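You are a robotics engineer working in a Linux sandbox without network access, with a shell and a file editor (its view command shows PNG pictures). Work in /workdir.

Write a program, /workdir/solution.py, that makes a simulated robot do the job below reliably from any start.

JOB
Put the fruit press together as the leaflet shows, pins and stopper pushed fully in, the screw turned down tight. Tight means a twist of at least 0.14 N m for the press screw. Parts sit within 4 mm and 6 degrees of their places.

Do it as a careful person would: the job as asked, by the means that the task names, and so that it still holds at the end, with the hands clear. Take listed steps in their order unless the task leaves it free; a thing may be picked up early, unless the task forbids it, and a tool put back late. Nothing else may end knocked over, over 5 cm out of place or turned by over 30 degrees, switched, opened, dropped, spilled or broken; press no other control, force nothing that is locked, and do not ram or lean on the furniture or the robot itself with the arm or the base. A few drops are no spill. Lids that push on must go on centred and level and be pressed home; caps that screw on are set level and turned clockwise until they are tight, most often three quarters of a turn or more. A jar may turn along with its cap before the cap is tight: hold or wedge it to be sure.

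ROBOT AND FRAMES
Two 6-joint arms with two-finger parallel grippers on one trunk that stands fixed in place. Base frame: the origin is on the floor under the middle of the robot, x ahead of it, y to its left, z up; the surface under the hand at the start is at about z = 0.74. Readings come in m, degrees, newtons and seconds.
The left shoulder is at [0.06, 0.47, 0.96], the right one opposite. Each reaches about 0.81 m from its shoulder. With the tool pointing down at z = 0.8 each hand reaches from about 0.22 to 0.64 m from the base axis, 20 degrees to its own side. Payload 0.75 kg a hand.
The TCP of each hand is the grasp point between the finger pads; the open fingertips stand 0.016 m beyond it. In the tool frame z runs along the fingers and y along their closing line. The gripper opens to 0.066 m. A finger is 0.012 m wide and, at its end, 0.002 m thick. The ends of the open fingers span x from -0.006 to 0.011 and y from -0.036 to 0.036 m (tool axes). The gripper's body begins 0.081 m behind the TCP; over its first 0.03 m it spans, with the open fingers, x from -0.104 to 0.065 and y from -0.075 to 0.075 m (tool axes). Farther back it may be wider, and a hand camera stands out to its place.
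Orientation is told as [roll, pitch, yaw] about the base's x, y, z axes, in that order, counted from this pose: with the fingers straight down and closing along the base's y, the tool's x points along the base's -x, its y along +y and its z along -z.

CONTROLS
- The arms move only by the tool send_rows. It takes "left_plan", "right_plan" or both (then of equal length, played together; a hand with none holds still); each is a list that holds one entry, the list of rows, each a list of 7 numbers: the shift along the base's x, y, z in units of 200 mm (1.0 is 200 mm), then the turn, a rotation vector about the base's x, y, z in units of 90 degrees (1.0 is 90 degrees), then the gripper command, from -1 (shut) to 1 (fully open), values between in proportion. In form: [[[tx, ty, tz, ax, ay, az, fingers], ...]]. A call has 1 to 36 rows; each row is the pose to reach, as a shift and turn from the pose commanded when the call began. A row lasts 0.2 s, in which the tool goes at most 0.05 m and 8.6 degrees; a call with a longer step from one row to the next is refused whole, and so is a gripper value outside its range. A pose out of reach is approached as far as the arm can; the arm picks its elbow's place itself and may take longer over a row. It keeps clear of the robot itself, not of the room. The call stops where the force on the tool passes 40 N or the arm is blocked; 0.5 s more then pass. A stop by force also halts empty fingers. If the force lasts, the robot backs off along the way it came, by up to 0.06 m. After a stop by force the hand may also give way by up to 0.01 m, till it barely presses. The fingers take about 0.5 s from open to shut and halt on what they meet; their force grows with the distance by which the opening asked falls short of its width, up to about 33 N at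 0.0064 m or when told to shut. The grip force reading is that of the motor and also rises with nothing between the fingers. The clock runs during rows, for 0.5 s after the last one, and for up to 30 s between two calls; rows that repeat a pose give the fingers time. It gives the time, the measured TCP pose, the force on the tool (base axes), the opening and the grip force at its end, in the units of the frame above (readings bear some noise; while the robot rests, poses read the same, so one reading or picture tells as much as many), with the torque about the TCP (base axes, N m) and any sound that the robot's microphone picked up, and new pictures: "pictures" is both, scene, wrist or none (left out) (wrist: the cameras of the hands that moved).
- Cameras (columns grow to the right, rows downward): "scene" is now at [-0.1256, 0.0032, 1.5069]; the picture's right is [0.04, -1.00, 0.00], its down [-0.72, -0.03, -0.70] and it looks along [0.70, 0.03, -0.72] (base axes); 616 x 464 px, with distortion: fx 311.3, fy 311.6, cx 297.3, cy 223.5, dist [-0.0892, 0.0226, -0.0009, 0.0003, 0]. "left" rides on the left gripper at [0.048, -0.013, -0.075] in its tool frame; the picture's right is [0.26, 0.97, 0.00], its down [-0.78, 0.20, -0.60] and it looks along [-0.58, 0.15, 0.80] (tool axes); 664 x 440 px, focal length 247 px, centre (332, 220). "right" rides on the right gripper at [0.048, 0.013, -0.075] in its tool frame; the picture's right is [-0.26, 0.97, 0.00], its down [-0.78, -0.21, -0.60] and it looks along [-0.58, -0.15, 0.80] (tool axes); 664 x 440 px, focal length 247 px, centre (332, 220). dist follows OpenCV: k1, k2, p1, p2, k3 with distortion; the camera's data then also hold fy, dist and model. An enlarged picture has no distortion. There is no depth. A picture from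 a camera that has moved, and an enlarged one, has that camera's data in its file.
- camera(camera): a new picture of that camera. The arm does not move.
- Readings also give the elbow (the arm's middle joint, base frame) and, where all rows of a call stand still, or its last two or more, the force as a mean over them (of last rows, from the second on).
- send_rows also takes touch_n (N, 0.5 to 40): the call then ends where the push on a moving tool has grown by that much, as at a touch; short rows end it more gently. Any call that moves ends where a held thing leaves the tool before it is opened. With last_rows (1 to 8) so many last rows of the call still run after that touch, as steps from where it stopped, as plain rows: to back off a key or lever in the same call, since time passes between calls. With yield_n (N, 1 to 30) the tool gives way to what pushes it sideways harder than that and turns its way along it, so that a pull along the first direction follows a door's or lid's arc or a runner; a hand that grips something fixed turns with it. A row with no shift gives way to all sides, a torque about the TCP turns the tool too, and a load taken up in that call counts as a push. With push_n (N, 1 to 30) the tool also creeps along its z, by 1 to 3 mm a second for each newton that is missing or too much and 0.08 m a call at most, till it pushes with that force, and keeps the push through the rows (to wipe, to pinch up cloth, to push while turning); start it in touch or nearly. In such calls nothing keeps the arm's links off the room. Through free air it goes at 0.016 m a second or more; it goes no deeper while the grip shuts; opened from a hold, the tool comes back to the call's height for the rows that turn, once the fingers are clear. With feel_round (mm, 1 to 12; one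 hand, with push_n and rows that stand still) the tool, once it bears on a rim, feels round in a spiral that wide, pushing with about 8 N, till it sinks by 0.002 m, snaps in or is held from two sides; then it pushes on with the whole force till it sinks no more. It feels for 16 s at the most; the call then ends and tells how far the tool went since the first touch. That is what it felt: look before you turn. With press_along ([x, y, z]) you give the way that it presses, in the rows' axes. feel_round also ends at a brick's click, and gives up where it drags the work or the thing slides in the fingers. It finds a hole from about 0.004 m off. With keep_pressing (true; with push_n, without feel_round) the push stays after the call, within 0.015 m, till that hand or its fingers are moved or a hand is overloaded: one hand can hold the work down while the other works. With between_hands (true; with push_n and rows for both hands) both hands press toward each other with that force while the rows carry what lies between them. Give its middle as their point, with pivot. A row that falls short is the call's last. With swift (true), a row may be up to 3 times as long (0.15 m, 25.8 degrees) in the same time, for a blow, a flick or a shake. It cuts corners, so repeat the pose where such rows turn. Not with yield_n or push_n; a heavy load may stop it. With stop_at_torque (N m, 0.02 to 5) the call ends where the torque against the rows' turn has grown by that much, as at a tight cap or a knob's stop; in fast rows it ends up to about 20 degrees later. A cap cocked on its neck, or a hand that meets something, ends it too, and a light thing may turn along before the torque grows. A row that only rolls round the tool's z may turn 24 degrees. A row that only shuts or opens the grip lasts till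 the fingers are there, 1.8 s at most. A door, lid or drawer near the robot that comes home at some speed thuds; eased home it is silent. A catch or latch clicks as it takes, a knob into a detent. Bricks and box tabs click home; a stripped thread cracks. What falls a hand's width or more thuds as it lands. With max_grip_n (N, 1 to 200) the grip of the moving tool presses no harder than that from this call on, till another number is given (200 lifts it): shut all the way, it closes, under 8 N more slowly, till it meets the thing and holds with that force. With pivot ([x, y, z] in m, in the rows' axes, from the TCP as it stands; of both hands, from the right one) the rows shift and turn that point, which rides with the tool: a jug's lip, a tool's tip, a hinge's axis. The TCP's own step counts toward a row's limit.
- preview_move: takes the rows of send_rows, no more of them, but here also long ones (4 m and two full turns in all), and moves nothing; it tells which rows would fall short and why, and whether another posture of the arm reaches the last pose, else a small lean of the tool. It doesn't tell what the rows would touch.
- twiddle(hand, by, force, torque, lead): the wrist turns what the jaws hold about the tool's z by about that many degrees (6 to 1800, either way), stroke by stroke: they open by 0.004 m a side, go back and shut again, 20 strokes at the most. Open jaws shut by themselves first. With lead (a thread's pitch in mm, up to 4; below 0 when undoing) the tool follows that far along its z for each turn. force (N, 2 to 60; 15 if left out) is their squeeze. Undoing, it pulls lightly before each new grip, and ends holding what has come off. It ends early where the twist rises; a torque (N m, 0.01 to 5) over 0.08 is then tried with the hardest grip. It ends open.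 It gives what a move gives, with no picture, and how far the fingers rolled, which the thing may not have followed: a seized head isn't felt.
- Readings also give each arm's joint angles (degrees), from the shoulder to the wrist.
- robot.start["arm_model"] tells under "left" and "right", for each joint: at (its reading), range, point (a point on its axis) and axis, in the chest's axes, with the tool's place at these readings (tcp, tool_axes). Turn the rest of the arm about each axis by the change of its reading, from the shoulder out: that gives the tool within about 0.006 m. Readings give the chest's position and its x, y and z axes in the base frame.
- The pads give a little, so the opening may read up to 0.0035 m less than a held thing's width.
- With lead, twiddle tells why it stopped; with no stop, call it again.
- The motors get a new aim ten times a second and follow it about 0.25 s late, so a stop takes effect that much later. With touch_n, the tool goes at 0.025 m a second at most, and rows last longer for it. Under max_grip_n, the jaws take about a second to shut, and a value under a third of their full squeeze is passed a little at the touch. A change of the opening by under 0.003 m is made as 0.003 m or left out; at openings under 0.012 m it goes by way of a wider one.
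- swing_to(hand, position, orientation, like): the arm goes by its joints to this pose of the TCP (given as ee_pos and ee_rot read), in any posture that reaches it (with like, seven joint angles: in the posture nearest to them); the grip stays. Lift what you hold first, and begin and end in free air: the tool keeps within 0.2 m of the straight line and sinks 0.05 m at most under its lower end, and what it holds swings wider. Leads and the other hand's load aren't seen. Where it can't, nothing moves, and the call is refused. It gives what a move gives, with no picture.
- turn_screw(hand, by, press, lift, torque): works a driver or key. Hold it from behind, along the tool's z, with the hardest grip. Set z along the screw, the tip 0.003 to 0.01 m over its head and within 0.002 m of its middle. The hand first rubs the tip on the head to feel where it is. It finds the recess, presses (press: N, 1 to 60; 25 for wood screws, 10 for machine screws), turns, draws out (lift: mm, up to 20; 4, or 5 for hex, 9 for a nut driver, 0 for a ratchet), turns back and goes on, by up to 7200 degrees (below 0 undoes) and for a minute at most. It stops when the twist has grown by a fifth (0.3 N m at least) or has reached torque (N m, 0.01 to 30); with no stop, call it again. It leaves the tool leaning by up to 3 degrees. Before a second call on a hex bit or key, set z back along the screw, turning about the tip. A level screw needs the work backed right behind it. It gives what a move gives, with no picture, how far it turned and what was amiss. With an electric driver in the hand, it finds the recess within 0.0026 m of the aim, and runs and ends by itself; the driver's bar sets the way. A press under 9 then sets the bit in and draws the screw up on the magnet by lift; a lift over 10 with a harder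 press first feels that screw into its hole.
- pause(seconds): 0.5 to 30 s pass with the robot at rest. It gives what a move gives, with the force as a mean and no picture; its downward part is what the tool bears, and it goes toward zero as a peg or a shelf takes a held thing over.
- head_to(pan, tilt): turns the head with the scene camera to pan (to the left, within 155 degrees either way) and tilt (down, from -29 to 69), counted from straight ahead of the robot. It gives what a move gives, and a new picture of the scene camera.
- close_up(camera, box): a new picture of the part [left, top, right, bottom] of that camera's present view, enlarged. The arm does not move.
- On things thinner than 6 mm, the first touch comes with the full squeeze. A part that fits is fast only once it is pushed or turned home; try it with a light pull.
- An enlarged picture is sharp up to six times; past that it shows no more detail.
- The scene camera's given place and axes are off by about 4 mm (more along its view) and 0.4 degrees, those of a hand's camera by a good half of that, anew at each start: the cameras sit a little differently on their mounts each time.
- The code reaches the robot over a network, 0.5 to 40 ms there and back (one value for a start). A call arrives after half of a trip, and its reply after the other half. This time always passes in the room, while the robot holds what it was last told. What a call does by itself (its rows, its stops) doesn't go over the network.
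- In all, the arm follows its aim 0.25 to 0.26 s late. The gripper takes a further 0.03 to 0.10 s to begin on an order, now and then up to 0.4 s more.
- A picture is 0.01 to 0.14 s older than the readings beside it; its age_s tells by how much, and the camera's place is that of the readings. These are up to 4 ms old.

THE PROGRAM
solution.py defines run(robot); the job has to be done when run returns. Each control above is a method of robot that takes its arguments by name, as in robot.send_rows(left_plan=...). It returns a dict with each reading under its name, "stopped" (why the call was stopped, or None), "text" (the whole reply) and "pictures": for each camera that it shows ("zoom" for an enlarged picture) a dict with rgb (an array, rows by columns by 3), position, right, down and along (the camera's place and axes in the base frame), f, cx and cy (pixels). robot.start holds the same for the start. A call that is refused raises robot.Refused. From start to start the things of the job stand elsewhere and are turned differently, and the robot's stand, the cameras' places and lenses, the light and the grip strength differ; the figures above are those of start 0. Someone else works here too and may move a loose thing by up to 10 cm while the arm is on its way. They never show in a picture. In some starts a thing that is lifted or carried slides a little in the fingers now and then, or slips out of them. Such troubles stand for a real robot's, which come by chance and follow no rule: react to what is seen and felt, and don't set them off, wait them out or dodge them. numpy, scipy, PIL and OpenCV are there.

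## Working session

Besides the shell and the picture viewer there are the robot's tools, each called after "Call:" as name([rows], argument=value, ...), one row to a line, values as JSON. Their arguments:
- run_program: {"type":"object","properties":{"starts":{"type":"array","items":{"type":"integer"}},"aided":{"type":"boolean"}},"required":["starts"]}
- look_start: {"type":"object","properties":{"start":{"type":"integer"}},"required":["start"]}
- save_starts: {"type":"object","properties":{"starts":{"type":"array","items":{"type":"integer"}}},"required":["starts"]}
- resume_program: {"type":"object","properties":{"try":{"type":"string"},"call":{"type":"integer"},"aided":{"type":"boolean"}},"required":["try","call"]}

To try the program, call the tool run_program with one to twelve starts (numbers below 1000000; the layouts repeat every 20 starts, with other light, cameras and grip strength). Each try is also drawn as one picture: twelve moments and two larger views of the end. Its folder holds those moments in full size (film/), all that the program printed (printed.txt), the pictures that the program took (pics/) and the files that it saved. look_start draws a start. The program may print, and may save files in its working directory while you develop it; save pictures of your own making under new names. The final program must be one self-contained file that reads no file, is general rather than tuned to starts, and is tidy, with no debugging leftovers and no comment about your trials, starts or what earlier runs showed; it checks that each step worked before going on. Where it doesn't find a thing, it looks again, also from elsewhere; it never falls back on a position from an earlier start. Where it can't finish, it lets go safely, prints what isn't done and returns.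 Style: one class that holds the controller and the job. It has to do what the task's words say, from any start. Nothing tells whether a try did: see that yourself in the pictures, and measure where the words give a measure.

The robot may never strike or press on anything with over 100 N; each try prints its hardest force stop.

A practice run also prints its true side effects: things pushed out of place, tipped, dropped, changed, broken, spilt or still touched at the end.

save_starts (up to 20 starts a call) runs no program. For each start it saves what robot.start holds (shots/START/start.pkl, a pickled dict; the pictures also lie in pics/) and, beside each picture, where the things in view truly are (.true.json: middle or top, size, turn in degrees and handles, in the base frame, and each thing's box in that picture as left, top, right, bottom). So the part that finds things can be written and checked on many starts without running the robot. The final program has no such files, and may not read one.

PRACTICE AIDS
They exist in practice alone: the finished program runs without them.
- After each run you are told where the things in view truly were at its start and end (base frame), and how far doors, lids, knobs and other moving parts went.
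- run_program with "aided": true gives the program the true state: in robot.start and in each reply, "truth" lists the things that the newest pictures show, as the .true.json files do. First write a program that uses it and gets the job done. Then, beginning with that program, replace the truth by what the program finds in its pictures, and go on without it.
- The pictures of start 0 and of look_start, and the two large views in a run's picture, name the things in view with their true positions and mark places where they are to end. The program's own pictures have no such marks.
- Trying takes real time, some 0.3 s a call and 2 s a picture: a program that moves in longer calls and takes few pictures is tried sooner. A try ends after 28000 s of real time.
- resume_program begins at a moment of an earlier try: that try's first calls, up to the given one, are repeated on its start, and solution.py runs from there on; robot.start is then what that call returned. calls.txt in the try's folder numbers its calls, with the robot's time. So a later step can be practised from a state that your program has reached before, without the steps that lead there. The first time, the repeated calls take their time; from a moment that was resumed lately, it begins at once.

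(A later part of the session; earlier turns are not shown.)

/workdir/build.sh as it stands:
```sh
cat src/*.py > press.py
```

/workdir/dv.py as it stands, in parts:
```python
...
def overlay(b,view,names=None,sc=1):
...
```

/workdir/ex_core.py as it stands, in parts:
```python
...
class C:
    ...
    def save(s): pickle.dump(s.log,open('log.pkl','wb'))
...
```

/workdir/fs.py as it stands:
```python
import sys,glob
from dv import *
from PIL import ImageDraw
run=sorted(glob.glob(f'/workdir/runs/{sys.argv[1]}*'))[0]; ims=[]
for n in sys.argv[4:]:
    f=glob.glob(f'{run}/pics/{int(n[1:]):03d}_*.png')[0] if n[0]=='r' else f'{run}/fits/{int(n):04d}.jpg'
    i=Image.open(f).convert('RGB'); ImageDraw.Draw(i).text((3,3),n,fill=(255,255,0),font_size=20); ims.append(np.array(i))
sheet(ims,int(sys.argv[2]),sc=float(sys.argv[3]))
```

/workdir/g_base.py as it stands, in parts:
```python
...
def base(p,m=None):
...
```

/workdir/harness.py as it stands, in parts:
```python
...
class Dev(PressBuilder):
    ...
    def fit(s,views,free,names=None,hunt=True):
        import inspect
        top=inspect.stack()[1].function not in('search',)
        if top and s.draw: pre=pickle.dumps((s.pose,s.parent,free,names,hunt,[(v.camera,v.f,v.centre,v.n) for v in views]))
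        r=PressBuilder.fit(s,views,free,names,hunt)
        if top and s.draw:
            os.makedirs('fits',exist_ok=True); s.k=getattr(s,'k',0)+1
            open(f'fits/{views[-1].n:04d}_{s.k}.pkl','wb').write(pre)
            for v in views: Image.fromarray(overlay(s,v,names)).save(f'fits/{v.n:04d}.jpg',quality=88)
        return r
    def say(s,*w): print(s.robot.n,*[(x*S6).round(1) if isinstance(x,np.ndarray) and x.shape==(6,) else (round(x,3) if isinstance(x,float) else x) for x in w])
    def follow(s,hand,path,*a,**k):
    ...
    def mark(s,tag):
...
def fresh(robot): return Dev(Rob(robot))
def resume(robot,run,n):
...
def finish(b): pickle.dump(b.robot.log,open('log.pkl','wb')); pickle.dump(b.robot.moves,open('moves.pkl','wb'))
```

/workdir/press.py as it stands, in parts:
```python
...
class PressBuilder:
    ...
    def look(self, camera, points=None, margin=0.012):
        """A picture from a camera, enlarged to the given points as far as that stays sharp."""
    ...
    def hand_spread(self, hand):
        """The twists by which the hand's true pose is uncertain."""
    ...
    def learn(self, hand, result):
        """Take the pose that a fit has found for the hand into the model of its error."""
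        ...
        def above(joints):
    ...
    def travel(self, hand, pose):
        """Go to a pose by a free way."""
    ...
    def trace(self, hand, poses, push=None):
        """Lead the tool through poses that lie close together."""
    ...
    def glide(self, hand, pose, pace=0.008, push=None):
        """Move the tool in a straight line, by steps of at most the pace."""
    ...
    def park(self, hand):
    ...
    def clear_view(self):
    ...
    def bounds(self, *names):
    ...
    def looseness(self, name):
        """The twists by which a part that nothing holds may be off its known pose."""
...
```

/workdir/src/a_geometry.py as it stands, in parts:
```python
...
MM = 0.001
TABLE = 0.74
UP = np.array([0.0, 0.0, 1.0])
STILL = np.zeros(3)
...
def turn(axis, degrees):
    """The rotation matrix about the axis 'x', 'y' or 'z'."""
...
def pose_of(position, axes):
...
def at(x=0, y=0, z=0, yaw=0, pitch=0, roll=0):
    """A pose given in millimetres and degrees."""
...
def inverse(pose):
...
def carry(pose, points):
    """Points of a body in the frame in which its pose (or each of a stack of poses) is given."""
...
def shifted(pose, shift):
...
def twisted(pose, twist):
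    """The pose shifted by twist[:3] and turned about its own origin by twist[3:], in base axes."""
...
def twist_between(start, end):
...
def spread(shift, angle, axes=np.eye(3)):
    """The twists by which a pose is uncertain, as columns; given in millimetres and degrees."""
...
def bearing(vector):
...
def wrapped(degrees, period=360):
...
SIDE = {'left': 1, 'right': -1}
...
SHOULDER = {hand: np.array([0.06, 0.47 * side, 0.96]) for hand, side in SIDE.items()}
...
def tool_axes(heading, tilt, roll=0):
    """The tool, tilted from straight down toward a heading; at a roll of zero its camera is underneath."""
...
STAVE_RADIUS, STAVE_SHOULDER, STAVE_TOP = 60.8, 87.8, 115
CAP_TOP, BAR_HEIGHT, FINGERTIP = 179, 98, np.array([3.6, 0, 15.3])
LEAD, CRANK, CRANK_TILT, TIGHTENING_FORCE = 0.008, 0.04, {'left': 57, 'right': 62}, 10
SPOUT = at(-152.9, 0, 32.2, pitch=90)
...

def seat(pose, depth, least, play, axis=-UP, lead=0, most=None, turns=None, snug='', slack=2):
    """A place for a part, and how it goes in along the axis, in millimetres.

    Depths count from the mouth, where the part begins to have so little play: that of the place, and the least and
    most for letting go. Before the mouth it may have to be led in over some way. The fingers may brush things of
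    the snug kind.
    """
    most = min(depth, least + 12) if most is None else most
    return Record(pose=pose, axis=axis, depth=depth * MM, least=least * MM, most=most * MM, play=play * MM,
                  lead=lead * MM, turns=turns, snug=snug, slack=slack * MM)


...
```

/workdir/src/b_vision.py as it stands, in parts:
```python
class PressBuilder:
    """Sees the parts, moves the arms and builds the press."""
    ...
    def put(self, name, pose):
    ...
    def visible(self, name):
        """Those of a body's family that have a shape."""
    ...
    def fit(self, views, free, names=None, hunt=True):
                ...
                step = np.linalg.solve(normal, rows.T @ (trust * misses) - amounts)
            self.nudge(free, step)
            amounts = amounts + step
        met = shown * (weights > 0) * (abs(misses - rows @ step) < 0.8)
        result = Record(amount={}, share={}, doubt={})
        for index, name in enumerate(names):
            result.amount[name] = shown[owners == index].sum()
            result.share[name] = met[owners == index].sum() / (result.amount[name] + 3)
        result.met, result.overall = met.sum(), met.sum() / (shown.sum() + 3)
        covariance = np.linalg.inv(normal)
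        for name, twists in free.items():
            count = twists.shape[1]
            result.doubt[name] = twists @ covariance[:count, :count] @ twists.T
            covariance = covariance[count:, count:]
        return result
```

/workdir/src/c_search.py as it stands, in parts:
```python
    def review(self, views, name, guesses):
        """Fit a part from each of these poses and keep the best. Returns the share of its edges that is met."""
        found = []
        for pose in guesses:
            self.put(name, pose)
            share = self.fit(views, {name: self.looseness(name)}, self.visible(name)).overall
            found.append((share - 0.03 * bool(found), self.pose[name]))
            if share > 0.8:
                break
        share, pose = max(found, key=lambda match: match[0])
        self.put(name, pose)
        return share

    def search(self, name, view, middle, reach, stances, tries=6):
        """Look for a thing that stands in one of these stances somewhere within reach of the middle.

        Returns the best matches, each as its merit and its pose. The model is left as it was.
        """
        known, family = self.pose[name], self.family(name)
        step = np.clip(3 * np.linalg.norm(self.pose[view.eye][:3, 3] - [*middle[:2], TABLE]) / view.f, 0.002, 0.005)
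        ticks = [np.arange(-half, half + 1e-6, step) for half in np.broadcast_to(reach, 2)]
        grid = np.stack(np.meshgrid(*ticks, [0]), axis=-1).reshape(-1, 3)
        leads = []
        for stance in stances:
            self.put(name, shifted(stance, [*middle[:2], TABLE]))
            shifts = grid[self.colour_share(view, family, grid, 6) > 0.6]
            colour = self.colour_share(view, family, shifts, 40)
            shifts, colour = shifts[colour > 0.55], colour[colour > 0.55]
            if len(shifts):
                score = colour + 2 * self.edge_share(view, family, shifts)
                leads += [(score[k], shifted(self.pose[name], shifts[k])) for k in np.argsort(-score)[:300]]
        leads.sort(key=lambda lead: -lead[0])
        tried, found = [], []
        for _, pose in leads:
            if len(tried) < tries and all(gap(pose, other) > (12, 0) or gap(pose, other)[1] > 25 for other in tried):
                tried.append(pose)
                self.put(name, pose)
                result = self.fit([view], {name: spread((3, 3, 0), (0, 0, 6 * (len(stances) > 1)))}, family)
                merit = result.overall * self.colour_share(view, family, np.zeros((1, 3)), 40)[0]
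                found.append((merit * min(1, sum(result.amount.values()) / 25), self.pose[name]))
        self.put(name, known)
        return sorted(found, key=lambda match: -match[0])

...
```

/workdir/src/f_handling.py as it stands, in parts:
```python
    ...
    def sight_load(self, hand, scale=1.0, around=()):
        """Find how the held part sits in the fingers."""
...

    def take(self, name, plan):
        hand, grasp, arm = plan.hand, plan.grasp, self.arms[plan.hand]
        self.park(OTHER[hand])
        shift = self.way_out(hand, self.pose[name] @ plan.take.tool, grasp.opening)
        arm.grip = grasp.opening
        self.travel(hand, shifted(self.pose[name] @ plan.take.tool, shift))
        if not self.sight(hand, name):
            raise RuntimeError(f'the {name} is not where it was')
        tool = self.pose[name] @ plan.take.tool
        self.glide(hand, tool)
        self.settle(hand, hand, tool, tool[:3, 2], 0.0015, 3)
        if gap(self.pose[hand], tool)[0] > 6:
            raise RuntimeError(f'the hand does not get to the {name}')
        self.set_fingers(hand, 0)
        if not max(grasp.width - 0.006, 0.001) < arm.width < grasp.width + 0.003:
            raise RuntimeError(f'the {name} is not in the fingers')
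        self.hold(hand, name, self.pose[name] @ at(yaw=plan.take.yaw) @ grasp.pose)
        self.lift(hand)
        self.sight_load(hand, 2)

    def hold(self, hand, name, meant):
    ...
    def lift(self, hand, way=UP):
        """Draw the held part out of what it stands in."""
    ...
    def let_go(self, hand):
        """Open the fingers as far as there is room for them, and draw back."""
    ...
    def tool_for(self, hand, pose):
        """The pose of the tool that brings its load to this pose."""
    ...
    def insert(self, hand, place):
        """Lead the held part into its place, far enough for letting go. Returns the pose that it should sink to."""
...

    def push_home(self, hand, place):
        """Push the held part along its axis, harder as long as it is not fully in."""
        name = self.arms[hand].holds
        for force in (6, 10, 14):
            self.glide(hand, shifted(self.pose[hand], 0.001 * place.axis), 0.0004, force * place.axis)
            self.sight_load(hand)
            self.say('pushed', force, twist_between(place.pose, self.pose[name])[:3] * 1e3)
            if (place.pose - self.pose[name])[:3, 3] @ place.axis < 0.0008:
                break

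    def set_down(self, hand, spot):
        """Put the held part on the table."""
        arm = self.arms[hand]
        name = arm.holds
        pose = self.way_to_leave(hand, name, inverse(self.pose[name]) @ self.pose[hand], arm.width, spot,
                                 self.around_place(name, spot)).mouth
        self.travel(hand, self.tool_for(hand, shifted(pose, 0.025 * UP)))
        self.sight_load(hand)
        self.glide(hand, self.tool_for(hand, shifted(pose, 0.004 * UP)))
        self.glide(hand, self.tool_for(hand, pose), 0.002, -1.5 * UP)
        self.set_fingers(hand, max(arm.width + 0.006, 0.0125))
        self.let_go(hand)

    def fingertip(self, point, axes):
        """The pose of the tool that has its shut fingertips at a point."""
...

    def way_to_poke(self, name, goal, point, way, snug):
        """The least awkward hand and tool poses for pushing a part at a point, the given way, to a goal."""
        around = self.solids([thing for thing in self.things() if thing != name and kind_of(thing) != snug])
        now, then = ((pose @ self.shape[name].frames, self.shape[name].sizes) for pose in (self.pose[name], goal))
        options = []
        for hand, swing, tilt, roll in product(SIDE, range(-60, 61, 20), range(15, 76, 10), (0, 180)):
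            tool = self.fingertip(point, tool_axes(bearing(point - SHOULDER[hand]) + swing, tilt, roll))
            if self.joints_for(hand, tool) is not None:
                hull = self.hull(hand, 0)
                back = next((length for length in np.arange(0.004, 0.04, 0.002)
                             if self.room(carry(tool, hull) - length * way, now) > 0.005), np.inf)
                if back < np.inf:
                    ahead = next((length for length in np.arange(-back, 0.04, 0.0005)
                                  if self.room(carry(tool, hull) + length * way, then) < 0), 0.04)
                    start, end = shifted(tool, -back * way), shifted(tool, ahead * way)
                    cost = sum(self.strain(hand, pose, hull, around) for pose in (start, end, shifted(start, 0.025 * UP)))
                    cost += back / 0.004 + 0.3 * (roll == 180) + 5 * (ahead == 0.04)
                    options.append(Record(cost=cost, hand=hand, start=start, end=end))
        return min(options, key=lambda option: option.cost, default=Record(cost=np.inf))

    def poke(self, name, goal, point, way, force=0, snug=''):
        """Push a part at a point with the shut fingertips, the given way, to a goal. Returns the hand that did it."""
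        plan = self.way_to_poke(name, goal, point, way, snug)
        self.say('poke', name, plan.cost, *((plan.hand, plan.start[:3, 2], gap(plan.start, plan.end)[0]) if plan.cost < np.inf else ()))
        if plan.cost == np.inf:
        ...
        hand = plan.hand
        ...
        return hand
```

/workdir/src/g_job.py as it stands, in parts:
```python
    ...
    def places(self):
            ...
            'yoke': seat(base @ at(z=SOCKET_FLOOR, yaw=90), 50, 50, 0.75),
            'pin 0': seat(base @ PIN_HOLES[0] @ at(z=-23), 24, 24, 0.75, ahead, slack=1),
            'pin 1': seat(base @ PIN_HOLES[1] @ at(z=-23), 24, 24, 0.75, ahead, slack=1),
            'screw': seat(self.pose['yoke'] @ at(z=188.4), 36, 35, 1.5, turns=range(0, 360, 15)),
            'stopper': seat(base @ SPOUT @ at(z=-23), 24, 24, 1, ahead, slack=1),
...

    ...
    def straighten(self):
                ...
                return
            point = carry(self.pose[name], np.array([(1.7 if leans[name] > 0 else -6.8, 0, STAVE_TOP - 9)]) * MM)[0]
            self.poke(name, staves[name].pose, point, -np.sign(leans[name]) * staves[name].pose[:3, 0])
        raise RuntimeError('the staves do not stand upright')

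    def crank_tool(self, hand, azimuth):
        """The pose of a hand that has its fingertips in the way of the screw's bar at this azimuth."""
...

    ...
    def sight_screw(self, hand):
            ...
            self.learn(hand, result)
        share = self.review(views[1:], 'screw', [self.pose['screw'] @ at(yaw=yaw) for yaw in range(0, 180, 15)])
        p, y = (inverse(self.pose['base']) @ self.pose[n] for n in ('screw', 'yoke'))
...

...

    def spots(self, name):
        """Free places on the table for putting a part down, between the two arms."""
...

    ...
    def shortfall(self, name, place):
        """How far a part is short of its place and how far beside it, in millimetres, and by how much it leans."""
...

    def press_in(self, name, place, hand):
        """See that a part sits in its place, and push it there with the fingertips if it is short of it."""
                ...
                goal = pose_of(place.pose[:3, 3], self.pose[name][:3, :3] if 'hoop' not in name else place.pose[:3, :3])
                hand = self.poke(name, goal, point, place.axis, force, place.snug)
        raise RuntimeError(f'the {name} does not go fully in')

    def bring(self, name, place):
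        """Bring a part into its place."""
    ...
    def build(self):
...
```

View /workdir/tmp/m.png

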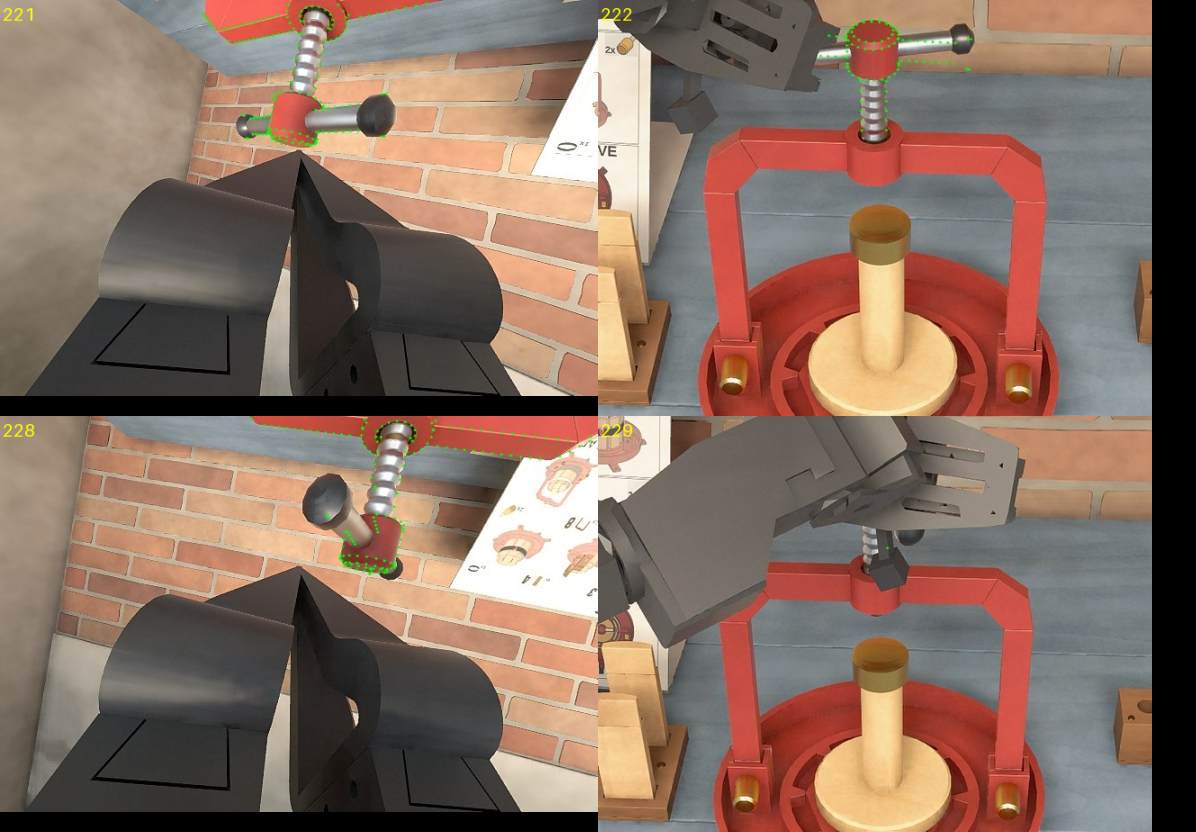

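```bash
cd /workdir && python - <<'E'
s=open('src/g_job.py').read()
s=s.replace("self.review(views[1:], 'screw'","self.review(views, 'screw'")
open('src/g_job.py','w').write(s)
s=open('src/c_search.py').read()
a=s.index('    def review('); b=s.index('    def search(')
s=s[:a]+'''    def review(self, views, name, guesses):
        """Fit a part from each of these poses and keep the best. Returns the share of its edges that is met."""
        found = []
        for pose in guesses:
            self.put(name, pose)
            result = self.fit(views, {name: self.looseness(name)}, self.visible(name))
            found.append((result.evidence - 2 * bool(found), result.overall, self.pose[name]))
            if result.overall > 0.8 and result.met > 40:
                break
        _, share, pose = max(found, key=lambda match: match[0])
        self.put(name, pose)
        return share

'''+s[b:]
open('src/c_search.py','w').write(s)
s=open('src/b_vision.py').read()
s=s.replace("""        result.met, result.overall = met.sum(), met.sum() / (shown.sum() + 3)
""","""        result.met, result.overall = met.sum(), met.sum() / (shown.sum() + 3)
        result.evidence = met.sum() - 0.4 * shown.sum()
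""")
open('src/b_vision.py','w').write(s)
s=open('harness.py').read()
s=s.replace("top=inspect.stack()[1].function not in('search',)","top=sys._getframe(1).f_code.co_name not in('search','review')")
s=s.replace("        import inspect\n","")
s=s.replace("    def say(s,*w)","""    def review(s,views,name,guesses):
        r=PressBuilder.review(s,views,name,guesses)
        if s.draw:
            os.makedirs('fits',exist_ok=True)
            for v in views: Image.fromarray(overlay(s,v)).save(f'fits/{v.n:04d}.jpg',quality=88)
        return r
    def say(s,*w)""")
open('harness.py','w').write(s)
E
sh build.sh
```

```text
(no output)
```

Call:
resume_program(try="030_start0", call=218)

```text
start 0: the program ran to its end; ended at 607 s after 107 calls; force stops 0; side effects: none; picture: runs/034_start0/film.png
truly, at the start (base frame, m): basket stave middle [0.6, 0.441, 0.801], turned -90.0 degrees; basket stave middle [0.6, 0.377, 0.801], turned -90.0 degrees; basket stave middle [0.6, 0.313, 0.801], turned -90.0 degrees; basket stave middle [0.6, 0.249, 0.801], turned -90.0 degrees; basket stave middle [0.66, 0.441, 0.801], turned -90.0 degrees; basket stave middle [0.66, 0.377, 0.801], turned -90.0 degrees; basket stave middle [0.66, 0.313, 0.801], turned -90.0 degrees; basket stave middle [0.66, 0.249, 0.801], turned -90.0 degrees; wide black hoop middle [0.382, 0.277, 0.753], turned -82.0 degrees; narrow bright hoop middle [0.384, 0.468, 0.748], turned -107.0 degrees; press plunger middle [0.36, -0.065, 0.807], turned -67.0 degrees; thrust cap middle [0.468, -0.287, 0.75], turned -117.0 degrees; press yoke middle [0.565, -0.385, 0.856], turned 0.0 degrees; yoke pin middle [0.601, -0.213, 0.761], turned -90.0 degrees; yoke pin middle [0.601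, -0.255, 0.761], turned -90.0 degrees; spout stopper middle [0.601, -0.297, 0.761], turned -90.0 degrees
truly, at the end (base frame, m): basket stave middle [0.6, 0.441, 0.801], turned -90.0 degrees; basket stave middle [0.6, 0.377, 0.801], turned -90.0 degrees; basket stave middle [0.6, 0.313, 0.801], turned -90.0 degrees; basket stave middle [0.6, 0.249, 0.801], turned -90.0 degrees; basket stave middle [0.66, 0.441, 0.801], turned -90.0 degrees; basket stave middle [0.66, 0.377, 0.801], turned -90.0 degrees; basket stave middle [0.66, 0.313, 0.801], turned -90.0 degrees; basket stave middle [0.66, 0.249, 0.801], turned -90.0 degrees; wide black hoop middle [0.382, 0.277, 0.753], turned -82.0 degrees; narrow bright hoop middle [0.384, 0.468, 0.748], turned -107.0 degrees; press plunger middle [0.585, 0.047, 0.843], turned -95.0 degrees; thrust cap middle [0.585, 0.048, 0.909], turned -40.0 degrees; press yoke middle [0.588, 0.051, 0.876], turned 90.0 degrees; yoke pin middle [0.57, -0.047, 0.799], turned -92.0 degrees; yoke pin middle [0.57, 0.148, 0.799], turned -90.0 degrees; spout stopper middle [0.601, -0.297, 0.761], turned -90.0 degrees
 -1.6]
303 step 2 116.875 [-0.3 -1.3 -0.4]
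304 step 2 109.624 [-2.8  1.3  2.1]
308 screw 0.69 0.70 [  4.13   1.59 180.05] 104.84 yoke [-1.35  0.75 23.95] 2.032
311 screw 0.71 0.72 [  3.73   1.28 180.09] 104.593 yoke [-1.19  0.76 24.02] 1.945
314 step 2 113.116 [-4.4  0.8  2.9]
315 step 2 113.856 [-23.6  11.5  -2.8]
316 step 4 113.167 [ 5.4 -5.4  3.7]
317 step 6 114.082 [-10.5   3.5  -2.6]
318 step 8 113.655 [-1.2 -0.2  1.3]
319 step 10 113.781 [-1.8 -0.6 -0.1]
323 screw 0.67 0.71 [  3.71   1.64 179.93] 104.971 yoke [-1.29  0.82 23.98] 2.026
== MARK tight 323 t 600.6
325 yoke off -6.267
325 poke yoke inf
Traceback (most recent call last):
  File "/workdir/press.py", line 1547, in stand_yoke_up
    self.poke('yoke', home, point, -np.sign(off) * home[:3, 1])
    ~~~~~~~~~^^^^^^^^^^^^^^^^^^^^^^^^^^^^^^^^^^^^^^^^^^^^^^^^^^
  File "/workdir/press.py", line 1394, in poke
    raise RuntimeError(f'no finger gets to the {name}')
RuntimeError: no finger gets to the yoke
== MARK fail 325 t 607.4
```

```bash
cd /workdir && grep -v '^$' runs/034_start0/printed.txt | cut -c1-200
```

```text
222 screw 0.74 0.77 [ -0.19   0.76 212.26] 104.116 yoke [ 0.39  0.85 24.14] -0.073
229 screw 0.72 0.74 [  5.05   0.48 210.14] 27.346 yoke [-0.39  0.74 24.18] 1.705
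236 screw 0.71 0.77 [  5.27   0.39 205.8 ] 30.485 yoke [-0.64  0.9  24.13] 1.779
243 screw 0.69 0.72 [  5.38   0.19 201.36] 24.95 yoke [-0.8   0.81 24.13] 1.785
250 screw 0.69 0.75 [  5.63   0.15 197.38] 28.651 yoke [-0.98  0.82 24.18] 1.878
257 screw 0.65 0.66 [  5.7    0.54 193.45] 27.465 yoke [-0.8   0.65 24.16] 1.864
264 screw 0.67 0.65 [  6.17   0.43 188.88] 29.427 yoke [-1.13  0.6  24.15] 1.941
271 screw 0.66 0.72 [  6.06   0.82 185.94] 28.846 yoke [-0.69  0.79 23.95] 1.768
274 step 2 45.314 [-3.3  1.2 -2.7]
275 step 2 32.486 [ 2.9 -1.4 -0.1]
280 screw 0.67 0.72 [  5.73   0.73 181.89] 27.431 yoke [-0.64  0.75 24.02] 1.801
283 step 2 217.224 [-1.9  2.4  5.6]
284 step 2 205.814 [-0.2 -0.3  6. ]
285 step 2 191.975 [-1.4  0.9  5.9]
286 step 2 175.271 [-2.7  5.1  2. ]
287 step 2 161.209 [0.3 0.2 4.2]
288 step 2 153.798 [-0.2 -2.2  4.3]
289 step 2 146.323 [-6.7  2.5  2.8]
290 step 2 139.328 [ 4.  -6.6  9.5]
291 step 2 135.959 [ 5.4 -8.9  8.7]
292 step 2 133.708 [-0.3 -4.5  4.5]
296 screw 0.68 0.67 [  0.5    0.62 180.17] 114.657 yoke [-0.21  0.65 23.86] 0.11
299 screw 0.69 0.68 [  0.41   1.01 180.1 ] 114.631 yoke [-0.27  0.76 23.76] 0.185
302 step 2 123.328 [-3.5  0.6 -1.6]
303 step 2 116.875 [-0.3 -1.3 -0.4]
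304 step 2 109.624 [-2.8  1.3  2.1]
308 screw 0.69 0.70 [  4.13   1.59 180.05] 104.84 yoke [-1.35  0.75 23.95] 2.032
311 screw 0.71 0.72 [  3.73   1.28 180.09] 104.593 yoke [-1.19  0.76 24.02] 1.945
314 step 2 113.116 [-4.4  0.8  2.9]
315 step 2 113.856 [-23.6  11.5  -2.8]
316 step 4 113.167 [ 5.4 -5.4  3.7]
317 step 6 114.082 [-10.5   3.5  -2.6]
318 step 8 113.655 [-1.2 -0.2  1.3]
319 step 10 113.781 [-1.8 -0.6 -0.1]
323 screw 0.67 0.71 [  3.71   1.64 179.93] 104.971 yoke [-1.29  0.82 23.98] 2.026
== MARK tight 323 t 600.6
325 yoke off -6.267
325 poke yoke inf
Traceback (most recent call last):
  File "/workdir/press.py", line 1547, in stand_yoke_up
    self.poke('yoke', home, point, -np.sign(off) * home[:3, 1])
    ~~~~~~~~~^^^^^^^^^^^^^^^^^^^^^^^^^^^^^^^^^^^^^^^^^^^^^^^^^^
  File "/workdir/press.py", line 1394, in poke
    raise RuntimeError(f'no finger gets to the {name}')
RuntimeError: no finger gets to the yoke
== MARK fail 325 t 607.4
```

```bash
cd /workdir; python - <<'E'
s=open('src/g_job.py').read()
a=s.index('    def crank_tool('); b=s.index('    def spots(self, name):')
s=s[:a]+'''    def crank_tool(self, azimuth):
        """The pose of the left hand that has its fingertips in the way of the screw's bar at this azimuth."""
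        hub = carry(self.pose['screw'], BAR_HEIGHT * MM * UP[None])[0]
        heading = bearing(hub - SHOULDER['left'])
        heading += 0.25 * wrapped(azimuth - heading - 180)
        return self.fingertip(hub + turn('z', azimuth) @ (CRANK, 0, -0.007), tool_axes(heading, 57))

    def sweep(self, start, end, force=0):
        """Lead the fingertips clockwise round the screw. Returns the azimuth that they get to."""
        azimuths = np.linspace(start, end, int((start - end) / 7) + 4)[1:].tolist() + [end] * 3 * (force > 3)
        self.trace('left', map(self.crank_tool, azimuths), force * turn('z', end - 90)[:, 0])
        tip = carry(self.pose['left'], FINGERTIP[None] * MM)[0]
        return end + wrapped(bearing(tip - self.pose['screw'][:3, 3]) - end)

    def sight_screw(self):
        """Find how the yoke leans and how the screw stands in it."""
        views = [self.look('left'), self.look('scene', self.bounds('screw', 'yoke'))]
        self.put('yoke', self.done['yoke'].pose)
        result = self.fit(views, {'left': self.hand_spread('left'), 'yoke': spread((1.3, 0.8, 0.5), (0.3, 1.5, 0.3))})
        if result.overall > 0.45:
            self.learn('left', result)
        share = self.review(views, 'screw', [self.pose['screw'] @ at(yaw=yaw) for yaw in range(0, 180, 15)])
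        p, y = (inverse(self.pose['base']) @ self.pose[n] for n in ('screw', 'yoke'))
        self.say('screw %.2f %.2f' % (result.overall, share), p[:3, 3] * 1e3, bearing(p[:3, 1]) % 180, 'yoke', y[:3, 3] * 1e3, np.degrees(y[0, 2]))
        if share < 0.4:
            raise RuntimeError('the screw is not seen in the yoke')

    def to_go(self):
        """By about how many degrees the screw has to be turned until it bears on the cap."""
        return (self.pose['screw'][2, 3] - TABLE - (CAP_TOP + 1) * MM) / LEAD * 360

    def stroke(self):
        """Push the bar round by half a turn, harder where it resists. Tells whether it stood the hardest push."""
        facing = bearing(SHOULDER['left'] - self.pose['screw'][:3, 3])
        bar, end = facing + wrapped(bearing(self.pose['screw'][:3, 1]) - facing, 180), facing - 107
        self.travel('left', shifted(self.crank_tool(bar + 35), 0.035 * UP))
        self.sight_screw()
        bar += wrapped(bearing(self.pose['screw'][:3, 1]) - bar, 180)
        self.glide('left', self.crank_tool(bar + 35))
        finger, force = self.sweep(bar + 35, np.clip(bar + 100 - self.to_go(), end, bar + 20)), 2
        while finger > end + 5 and force <= TIGHTENING_FORCE:
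            before, finger = finger, self.sweep(finger, finger - (10 if force < 3 else 2), force)
            self.say('step', force, finger, self.arms['left'].force)
            force = force + 2 if before - finger < 3 else max(force - 2, 2) if before - finger > 8 else force
        turned = finger - 12 - bar
        self.put('screw', self.pose['screw'] @ at(z=turned / 360 * LEAD / MM, yaw=turned))
        self.glide('left', self.crank_tool(finger + 10), push=STILL)
        self.glide('left', shifted(self.pose['left'], 0.035 * UP))
        return force > TIGHTENING_FORCE

    def tighten(self):
        """Turn the screw down by its bar with the shut fingertips until it is on the cap and gives way no more."""
        self.park('right')
        self.parent['screw'], self.arms['left'].grip = 'yoke', 0
        for _ in range(16):
            if self.stroke():
                self.sight_screw()
                if self.to_go() < 70:
                    return
        raise RuntimeError('the screw does not get tight')

    def stand_yoke_up(self):
        """Cranking leaves the yoke leaning in its sockets; a push at a leg brings it upright."""
        home = self.done['yoke'].pose
        for _ in range(4):
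            self.clear_view()
            views = [self.look('scene', self.bounds('screw', 'yoke', 'base'))]
            self.review(views, 'yoke', [home @ at(z=25) @ at(roll=lean) @ at(z=-25) for lean in (0, 1.8, -1.8)])
            off = carry(inverse(home) @ self.pose['yoke'], np.array([(0, 0, 0.212)]))[0, 1]
            self.say('yoke off', off * 1e3)
            if abs(off) < 0.002:
                return
            points = carry(self.pose['yoke'], np.array([(leg, np.sign(off) * 7, 190) for leg in (-98, 98)]) * MM)
            self.poke('yoke', home, points, -np.sign(off) * home[:3, 1])

'''+s[b:]
s=s.replace("point = carry(self.pose[name], np.array([(1.7 if leans[name] > 0 else -6.8, 0, STAVE_TOP - 9)]) * MM)[0]\n            self.poke(name, staves[name].pose, point,","points = carry(self.pose[name], np.array([(1.7 if leans[name] > 0 else -6.8, 0, STAVE_TOP - 9)]) * MM)\n            self.poke(name, staves[name].pose, points,")
s=s.replace("hand = self.poke(name, goal, point, place.axis, force, place.snug)","hand = self.poke(name, goal, [point], place.axis, force, place.snug)")
s=s.replace("turns=range(0, 360, 15)),","turns=[yaw + half for half in (0, 180) for yaw in (15, 30, 45, 60)]),")
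s=s.replace("seat(self.pose['yoke'] @ at(z=188.4), 36,","seat(pose_of(carry(self.pose['yoke'], 0.1884 * UP[None])[0], base[:3, :3]), 36,")
open('src/g_job.py','w').write(s)
s=open('src/a_geometry.py').read()
s=s.replace("LEAD, CRANK, CRANK_TILT, TIGHTENING_FORCE = 0.008, 0.04, {'left': 57, 'right': 62}, 10","LEAD, CRANK, TIGHTENING_FORCE = 0.008, 0.04, 10")
open('src/a_geometry.py','w').write(s)
s=open('src/f_handling.py').read()
s=s.replace("def way_to_poke(self, name, goal, point, way, snug):","def way_to_poke(self, name, goal, points, way, snug):")
s=s.replace("for hand, swing, tilt, roll in product(SIDE,","for point, hand, swing, tilt, roll in product(points, SIDE,")
s=s.replace("def poke(self, name, goal, point, way, force=0, snug=''):","def poke(self, name, goal, points, way, force=0, snug=''):").replace("self.way_to_poke(name, goal, point, way, snug)","self.way_to_poke(name, goal, points, way, snug)")
open('src/f_handling.py','w').write(s)
E
sh build.sh; cat > solution.py <<'E'
import sys; sys.path.insert(0,'/workdir')
from harness import *
def run(robot):
    b=resume(robot,34,323)
    try:
        b.stand_yoke_up()
        for name, hand in (('pin 0', 'right'), ('pin 1', 'left')):
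            b.done[name].slack=.001
            b.press_in(name, b.done[name], hand)
        b.bring('stopper', b.places()['stopper'])
        b.clear_view()
    except Exception: traceback.print_exc(limit=-2); b.mark('fail')
    finish(b); print('\n'*1500)
E
```

```text
(no output)
```

Call:
resume_program(try="034_start0", call=323)

```text
start 0: the program ran to its end; ended at 651 s after 25 calls; force stops 0; side effects: none; picture: runs/035_start0/film.png
truly, at the start (base frame, m): basket stave middle [0.6, 0.441, 0.801], turned -90.0 degrees; basket stave middle [0.6, 0.377, 0.801], turned -90.0 degrees; basket stave middle [0.6, 0.313, 0.801], turned -90.0 degrees; basket stave middle [0.6, 0.249, 0.801], turned -90.0 degrees; basket stave middle [0.66, 0.441, 0.801], turned -90.0 degrees; basket stave middle [0.66, 0.377, 0.801], turned -90.0 degrees; basket stave middle [0.66, 0.313, 0.801], turned -90.0 degrees; basket stave middle [0.66, 0.249, 0.801], turned -90.0 degrees; wide black hoop middle [0.382, 0.277, 0.753], turned -82.0 degrees; narrow bright hoop middle [0.384, 0.468, 0.748], turned -107.0 degrees; press plunger middle [0.36, -0.065, 0.807], turned -67.0 degrees; thrust cap middle [0.468, -0.287, 0.75], turned -117.0 degrees; press yoke middle [0.565, -0.385, 0.856], turned 0.0 degrees; yoke pin middle [0.601, -0.213, 0.761], turned -90.0 degrees; yoke pin middle [0.601, -0.255, 0.761], turned -90.0 degrees; spout stopper middle [0.601, -0.297, 0.761], turned -90.0 degrees
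truly, at the end (base frame, m): basket stave middle [0.6, 0.441, 0.801], turned -90.0 degrees; basket stave middle [0.6, 0.377, 0.801], turned -90.0 degrees; basket stave middle [0.6, 0.313, 0.801], turned -90.0 degrees; basket stave middle [0.6, 0.249, 0.801], turned -90.0 degrees; basket stave middle [0.66, 0.441, 0.801], turned -90.0 degrees; basket stave middle [0.66, 0.377, 0.801], turned -90.0 degrees; basket stave middle [0.66, 0.313, 0.801], turned -90.0 degrees; basket stave middle [0.66, 0.249, 0.801], turned -90.0 degrees; wide black hoop middle [0.382, 0.277, 0.753], turned -82.0 degrees; narrow bright hoop middle [0.384, 0.468, 0.748], turned -107.0 degrees; press plunger middle [0.585, 0.047, 0.843], turned -95.0 degrees; thrust cap middle [0.585, 0.048, 0.909], turned -40.0 degrees; press yoke middle [0.584, 0.05, 0.876], turned 90.0 degrees; yoke pin middle [0.572, -0.047, 0.799], turned -95.0 degrees; yoke pin middle [0.57, 0.148, 0.799], turned -90.0 degrees; spout stopper middle [0.601, -0.297, 0.761], turned -90.0 degrees
325 yoke off -6.314
325 poke yoke 3.579 left [-0.01 -0.97 -0.26] 14.5
328   sight yoke all 0.67 part 0.80/277 hand [-0.3  1.8 -0.1 -0.1 -0.  -0. ] part [-0.6 -0.1 -0.1 -0.   0.1  0. ] w 0.0
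332 poked [ 0.3  0.2 -2.8  0.1 -0.7 -0.1]
336 yoke off -0.218
338 << seat pin 0 share 0.89 short 1.5 aside 4.7 lean 4.7
338 poke pin 0 2.0 right [ 0.91  0.02 -0.42] 7.5
341   sight pin 0 all 0.62 part 0.73/47 hand [-0.6  0.  -0.7 -0.2 -0.4  0. ] part [-0.5  0.2 -0.1  0.  -0.1 -0.4] w 0.0
344 poked [-3.4  4.4  2.7  0.  -0.1  0.3]
348 << seat pin 0 share 0.34 short 11.4 aside 3.2 lean 5.7
Traceback (most recent call last):
  File "solution.py", line 9, in run
    b.press_in(name, b.done[name], hand)
    ~~~~~~~~~~^^^^^^^^^^^^^^^^^^^^^^^^^^
  File "/workdir/press.py", line 1587, in press_in
    raise RuntimeError(f'the {name} is not seen in its place')
RuntimeError: the pin 0 is not seen in its place
== MARK fail 348 t 651.2
```

```bash
cd /workdir && grep -v '^$' runs/035_start0/printed.txt | cut -c1-200
```

```text
325 yoke off -6.314
325 poke yoke 3.579 left [-0.01 -0.97 -0.26] 14.5
328   sight yoke all 0.67 part 0.80/277 hand [-0.3  1.8 -0.1 -0.1 -0.  -0. ] part [-0.6 -0.1 -0.1 -0.   0.1  0. ] w 0.0
332 poked [ 0.3  0.2 -2.8  0.1 -0.7 -0.1]
336 yoke off -0.218
338 << seat pin 0 share 0.89 short 1.5 aside 4.7 lean 4.7
338 poke pin 0 2.0 right [ 0.91  0.02 -0.42] 7.5
341   sight pin 0 all 0.62 part 0.73/47 hand [-0.6  0.  -0.7 -0.2 -0.4  0. ] part [-0.5  0.2 -0.1  0.  -0.1 -0.4] w 0.0
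344 poked [-3.4  4.4  2.7  0.  -0.1  0.3]
348 << seat pin 0 share 0.34 short 11.4 aside 3.2 lean 5.7
Traceback (most recent call last):
  File "solution.py", line 9, in run
    b.press_in(name, b.done[name], hand)
    ~~~~~~~~~~^^^^^^^^^^^^^^^^^^^^^^^^^^
  File "/workdir/press.py", line 1587, in press_in
    raise RuntimeError(f'the {name} is not seen in its place')
RuntimeError: the pin 0 is not seen in its place
== MARK fail 348 t 651.2
```

```bash
cd /workdir && python fs.py 035 2 0.9 r338 338 340 341 347 r348; ls runs/035_start0/pics | head -50
```

```text
372_zoom.json
372_zoom.png
374_zoom.json
374_zoom.png
376_left.json
376_left.png
377_zoom.json
377_zoom.png
386_zoom.json
386_zoom.png
387_right.json
387_right.png
388_zoom.json
388_zoom.png
390_right.json
390_right.png
391_zoom.json
391_zoom.png
397_right.json
397_right.png
398_zoom.json
398_zoom.pngTraceback (most recent call last):
  File "/workdir/fs.py", line 6, in <module>
    f=glob.glob(f'{run}/pics/{int(n[1:]):03d}_*.png')[0] if n[0]=='r' else f'{run}/fits/{int(n):04d}.jpg'
      ~~~~~~~~~~~~~~~~~~~~~~~~~~~~~~~~~~~~~~~~~~~~~~~^^^
IndexError: list index out of range
```

```bash
cd /workdir && python fs.py 035 2 0.9 r388 338 340 341 r397 r398
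```

```text
(no output)
```

View /workdir/tmp/m.png

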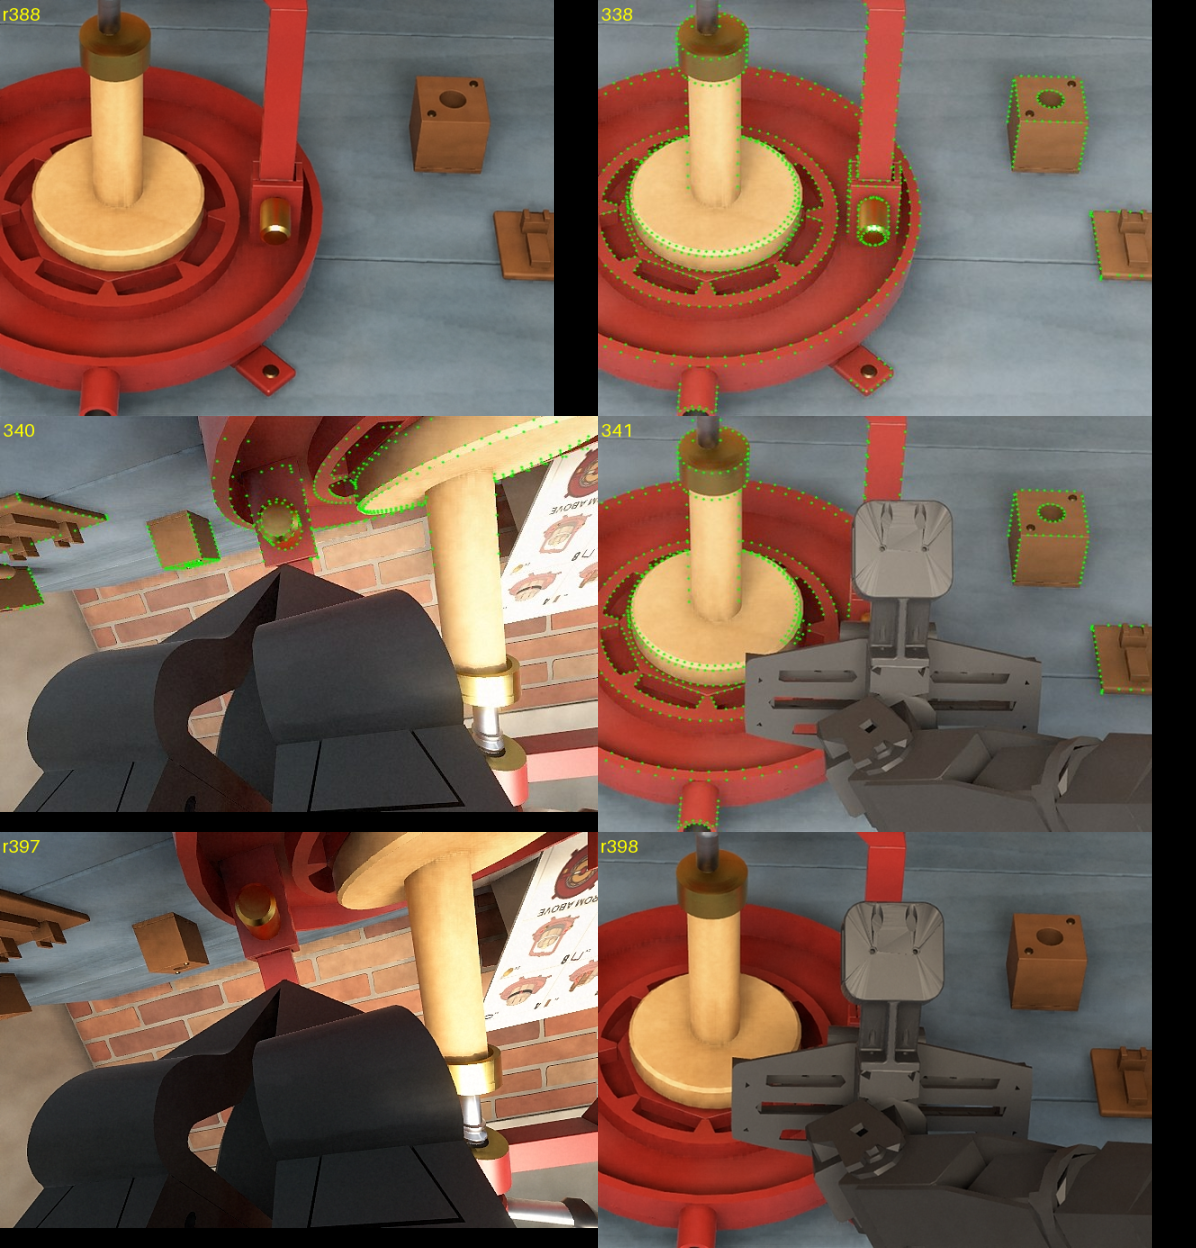

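```bash
cd /workdir; python - <<'E'
s=open('src/f_handling.py').read()
s=s.replace("""    def take(self, name, plan):
""","""    def grip(self, name, plan):
""")
s=s.replace("""        self.lift(hand)
        self.sight_load(hand, 2)
""","""
    def take(self, name, plan):
        self.grip(name, plan)
        self.lift(plan.hand)
        self.sight_load(plan.hand, 2)
""")
a=s.index('    def push_home('); b=s.index('    def set_down(')
s=s[:a]+'''    def homed(self, name, place):
        """The pose in its place that is nearest to how a part is turned now."""
        pose = self.pose[name]
        return twisted(pose, np.r_[(place.pose - pose)[:3, 3], np.cross(pose[:3, 2], place.pose[:3, 2])])

    def push_home(self, hand, place):
        """Push the held part along its axis, harder as long as it is not fully in."""
        name = self.arms[hand].holds
        for force in (5, 8, 11):
            goal = shifted(self.homed(name, place), 0.0005 * place.axis - 0.0007 * UP)
            self.glide(hand, self.tool_for(hand, goal), 0.001, force * place.axis)
            self.sight_load(hand)
            self.say('pushed', force, twist_between(self.homed(name, place), self.pose[name]))
            if (place.pose - self.pose[name])[:3, 3] @ place.axis < 0.0008:
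                break

'''+s[b:]
open('src/f_handling.py','w').write(s)

s=open('src/g_job.py').read()
a=s.index('    def press_in('); b=s.index('    def bring(')
s=s[:a]+'''    def push_in(self, name, place, force):
        """Push a part that is short of its place: a pin is gripped for that, others are pressed down from above."""
        if place.axis @ UP > -0.5:
            plan = self.plan(name, place)
            self.say('regrip', name, plan.cost)
            self.grip(name, plan)
            self.push_home(plan.hand, place)
            self.let_go(plan.hand)
            return plan.hand
        skin = self.bounds(name)
        top = skin[skin[:, 2] > skin[:, 2].max() - 0.002]
        points = top[::len(top) // 6 + 1] if 'hoop' in name else [top.mean(axis=0)]
        return self.poke(name, self.homed(name, place), points, -UP, force, place.snug)

    def press_in(self, name, place, hand):
        """See that a part sits in its place, and push it there if it is short of it."""
        for force in (2, 4, 7, 10, None):
            views = [self.look(hand), self.look('scene', self.bounds(name))]
            result = self.fit(views, {hand: self.hand_spread(hand), name: self.looseness(name)})
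            if result.overall > 0.45:
                self.learn(hand, result)
            stages = np.arange(0, place.depth + place.lead + 0.004, 0.005)
            share = self.review(views, name, [shifted(self.pose[name], -out * place.axis) for out in stages])
            short, aside, lean = self.shortfall(name, place)
            self.say('<< seat', name, 'share %.2f short %.1f aside %.1f lean %.1f' % (share, short, aside, lean))
            if share < 0.4:
                raise RuntimeError(f'the {name} is not seen in its place')
            if short < 2:
                return
            if force:
                hand = self.push_in(name, place, force)
        raise RuntimeError(f'the {name} does not go fully in')

'''+s[b:]
s=s.replace("""        for name, hand in (('pin 0', 'right'), ('pin 1', 'left')):
            self.press_in(name, self.done[name], hand)
""","""        for name in ('pin 0', 'pin 1'):
            self.press_in(name, self.done[name], self.push_in(name, self.done[name], 0))
""")
s=s.replace(", slack=1)",")")
open('src/g_job.py','w').write(s)
s=open('src/a_geometry.py').read()
s=s.replace(", snug='', slack=2):",", snug=''):").replace(", slack=slack * MM)",")")
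open('src/a_geometry.py','w').write(s)
E
sh build.sh; cat > solution.py <<'E'
import sys; sys.path.insert(0,'/workdir')
from harness import *
def run(robot):
    b=fresh(robot)
    try: b.build()
    except Exception: traceback.print_exc(limit=-3); b.mark('fail')
    finish(b); print('\n'*1500)
E
```

```text
(no output)
```

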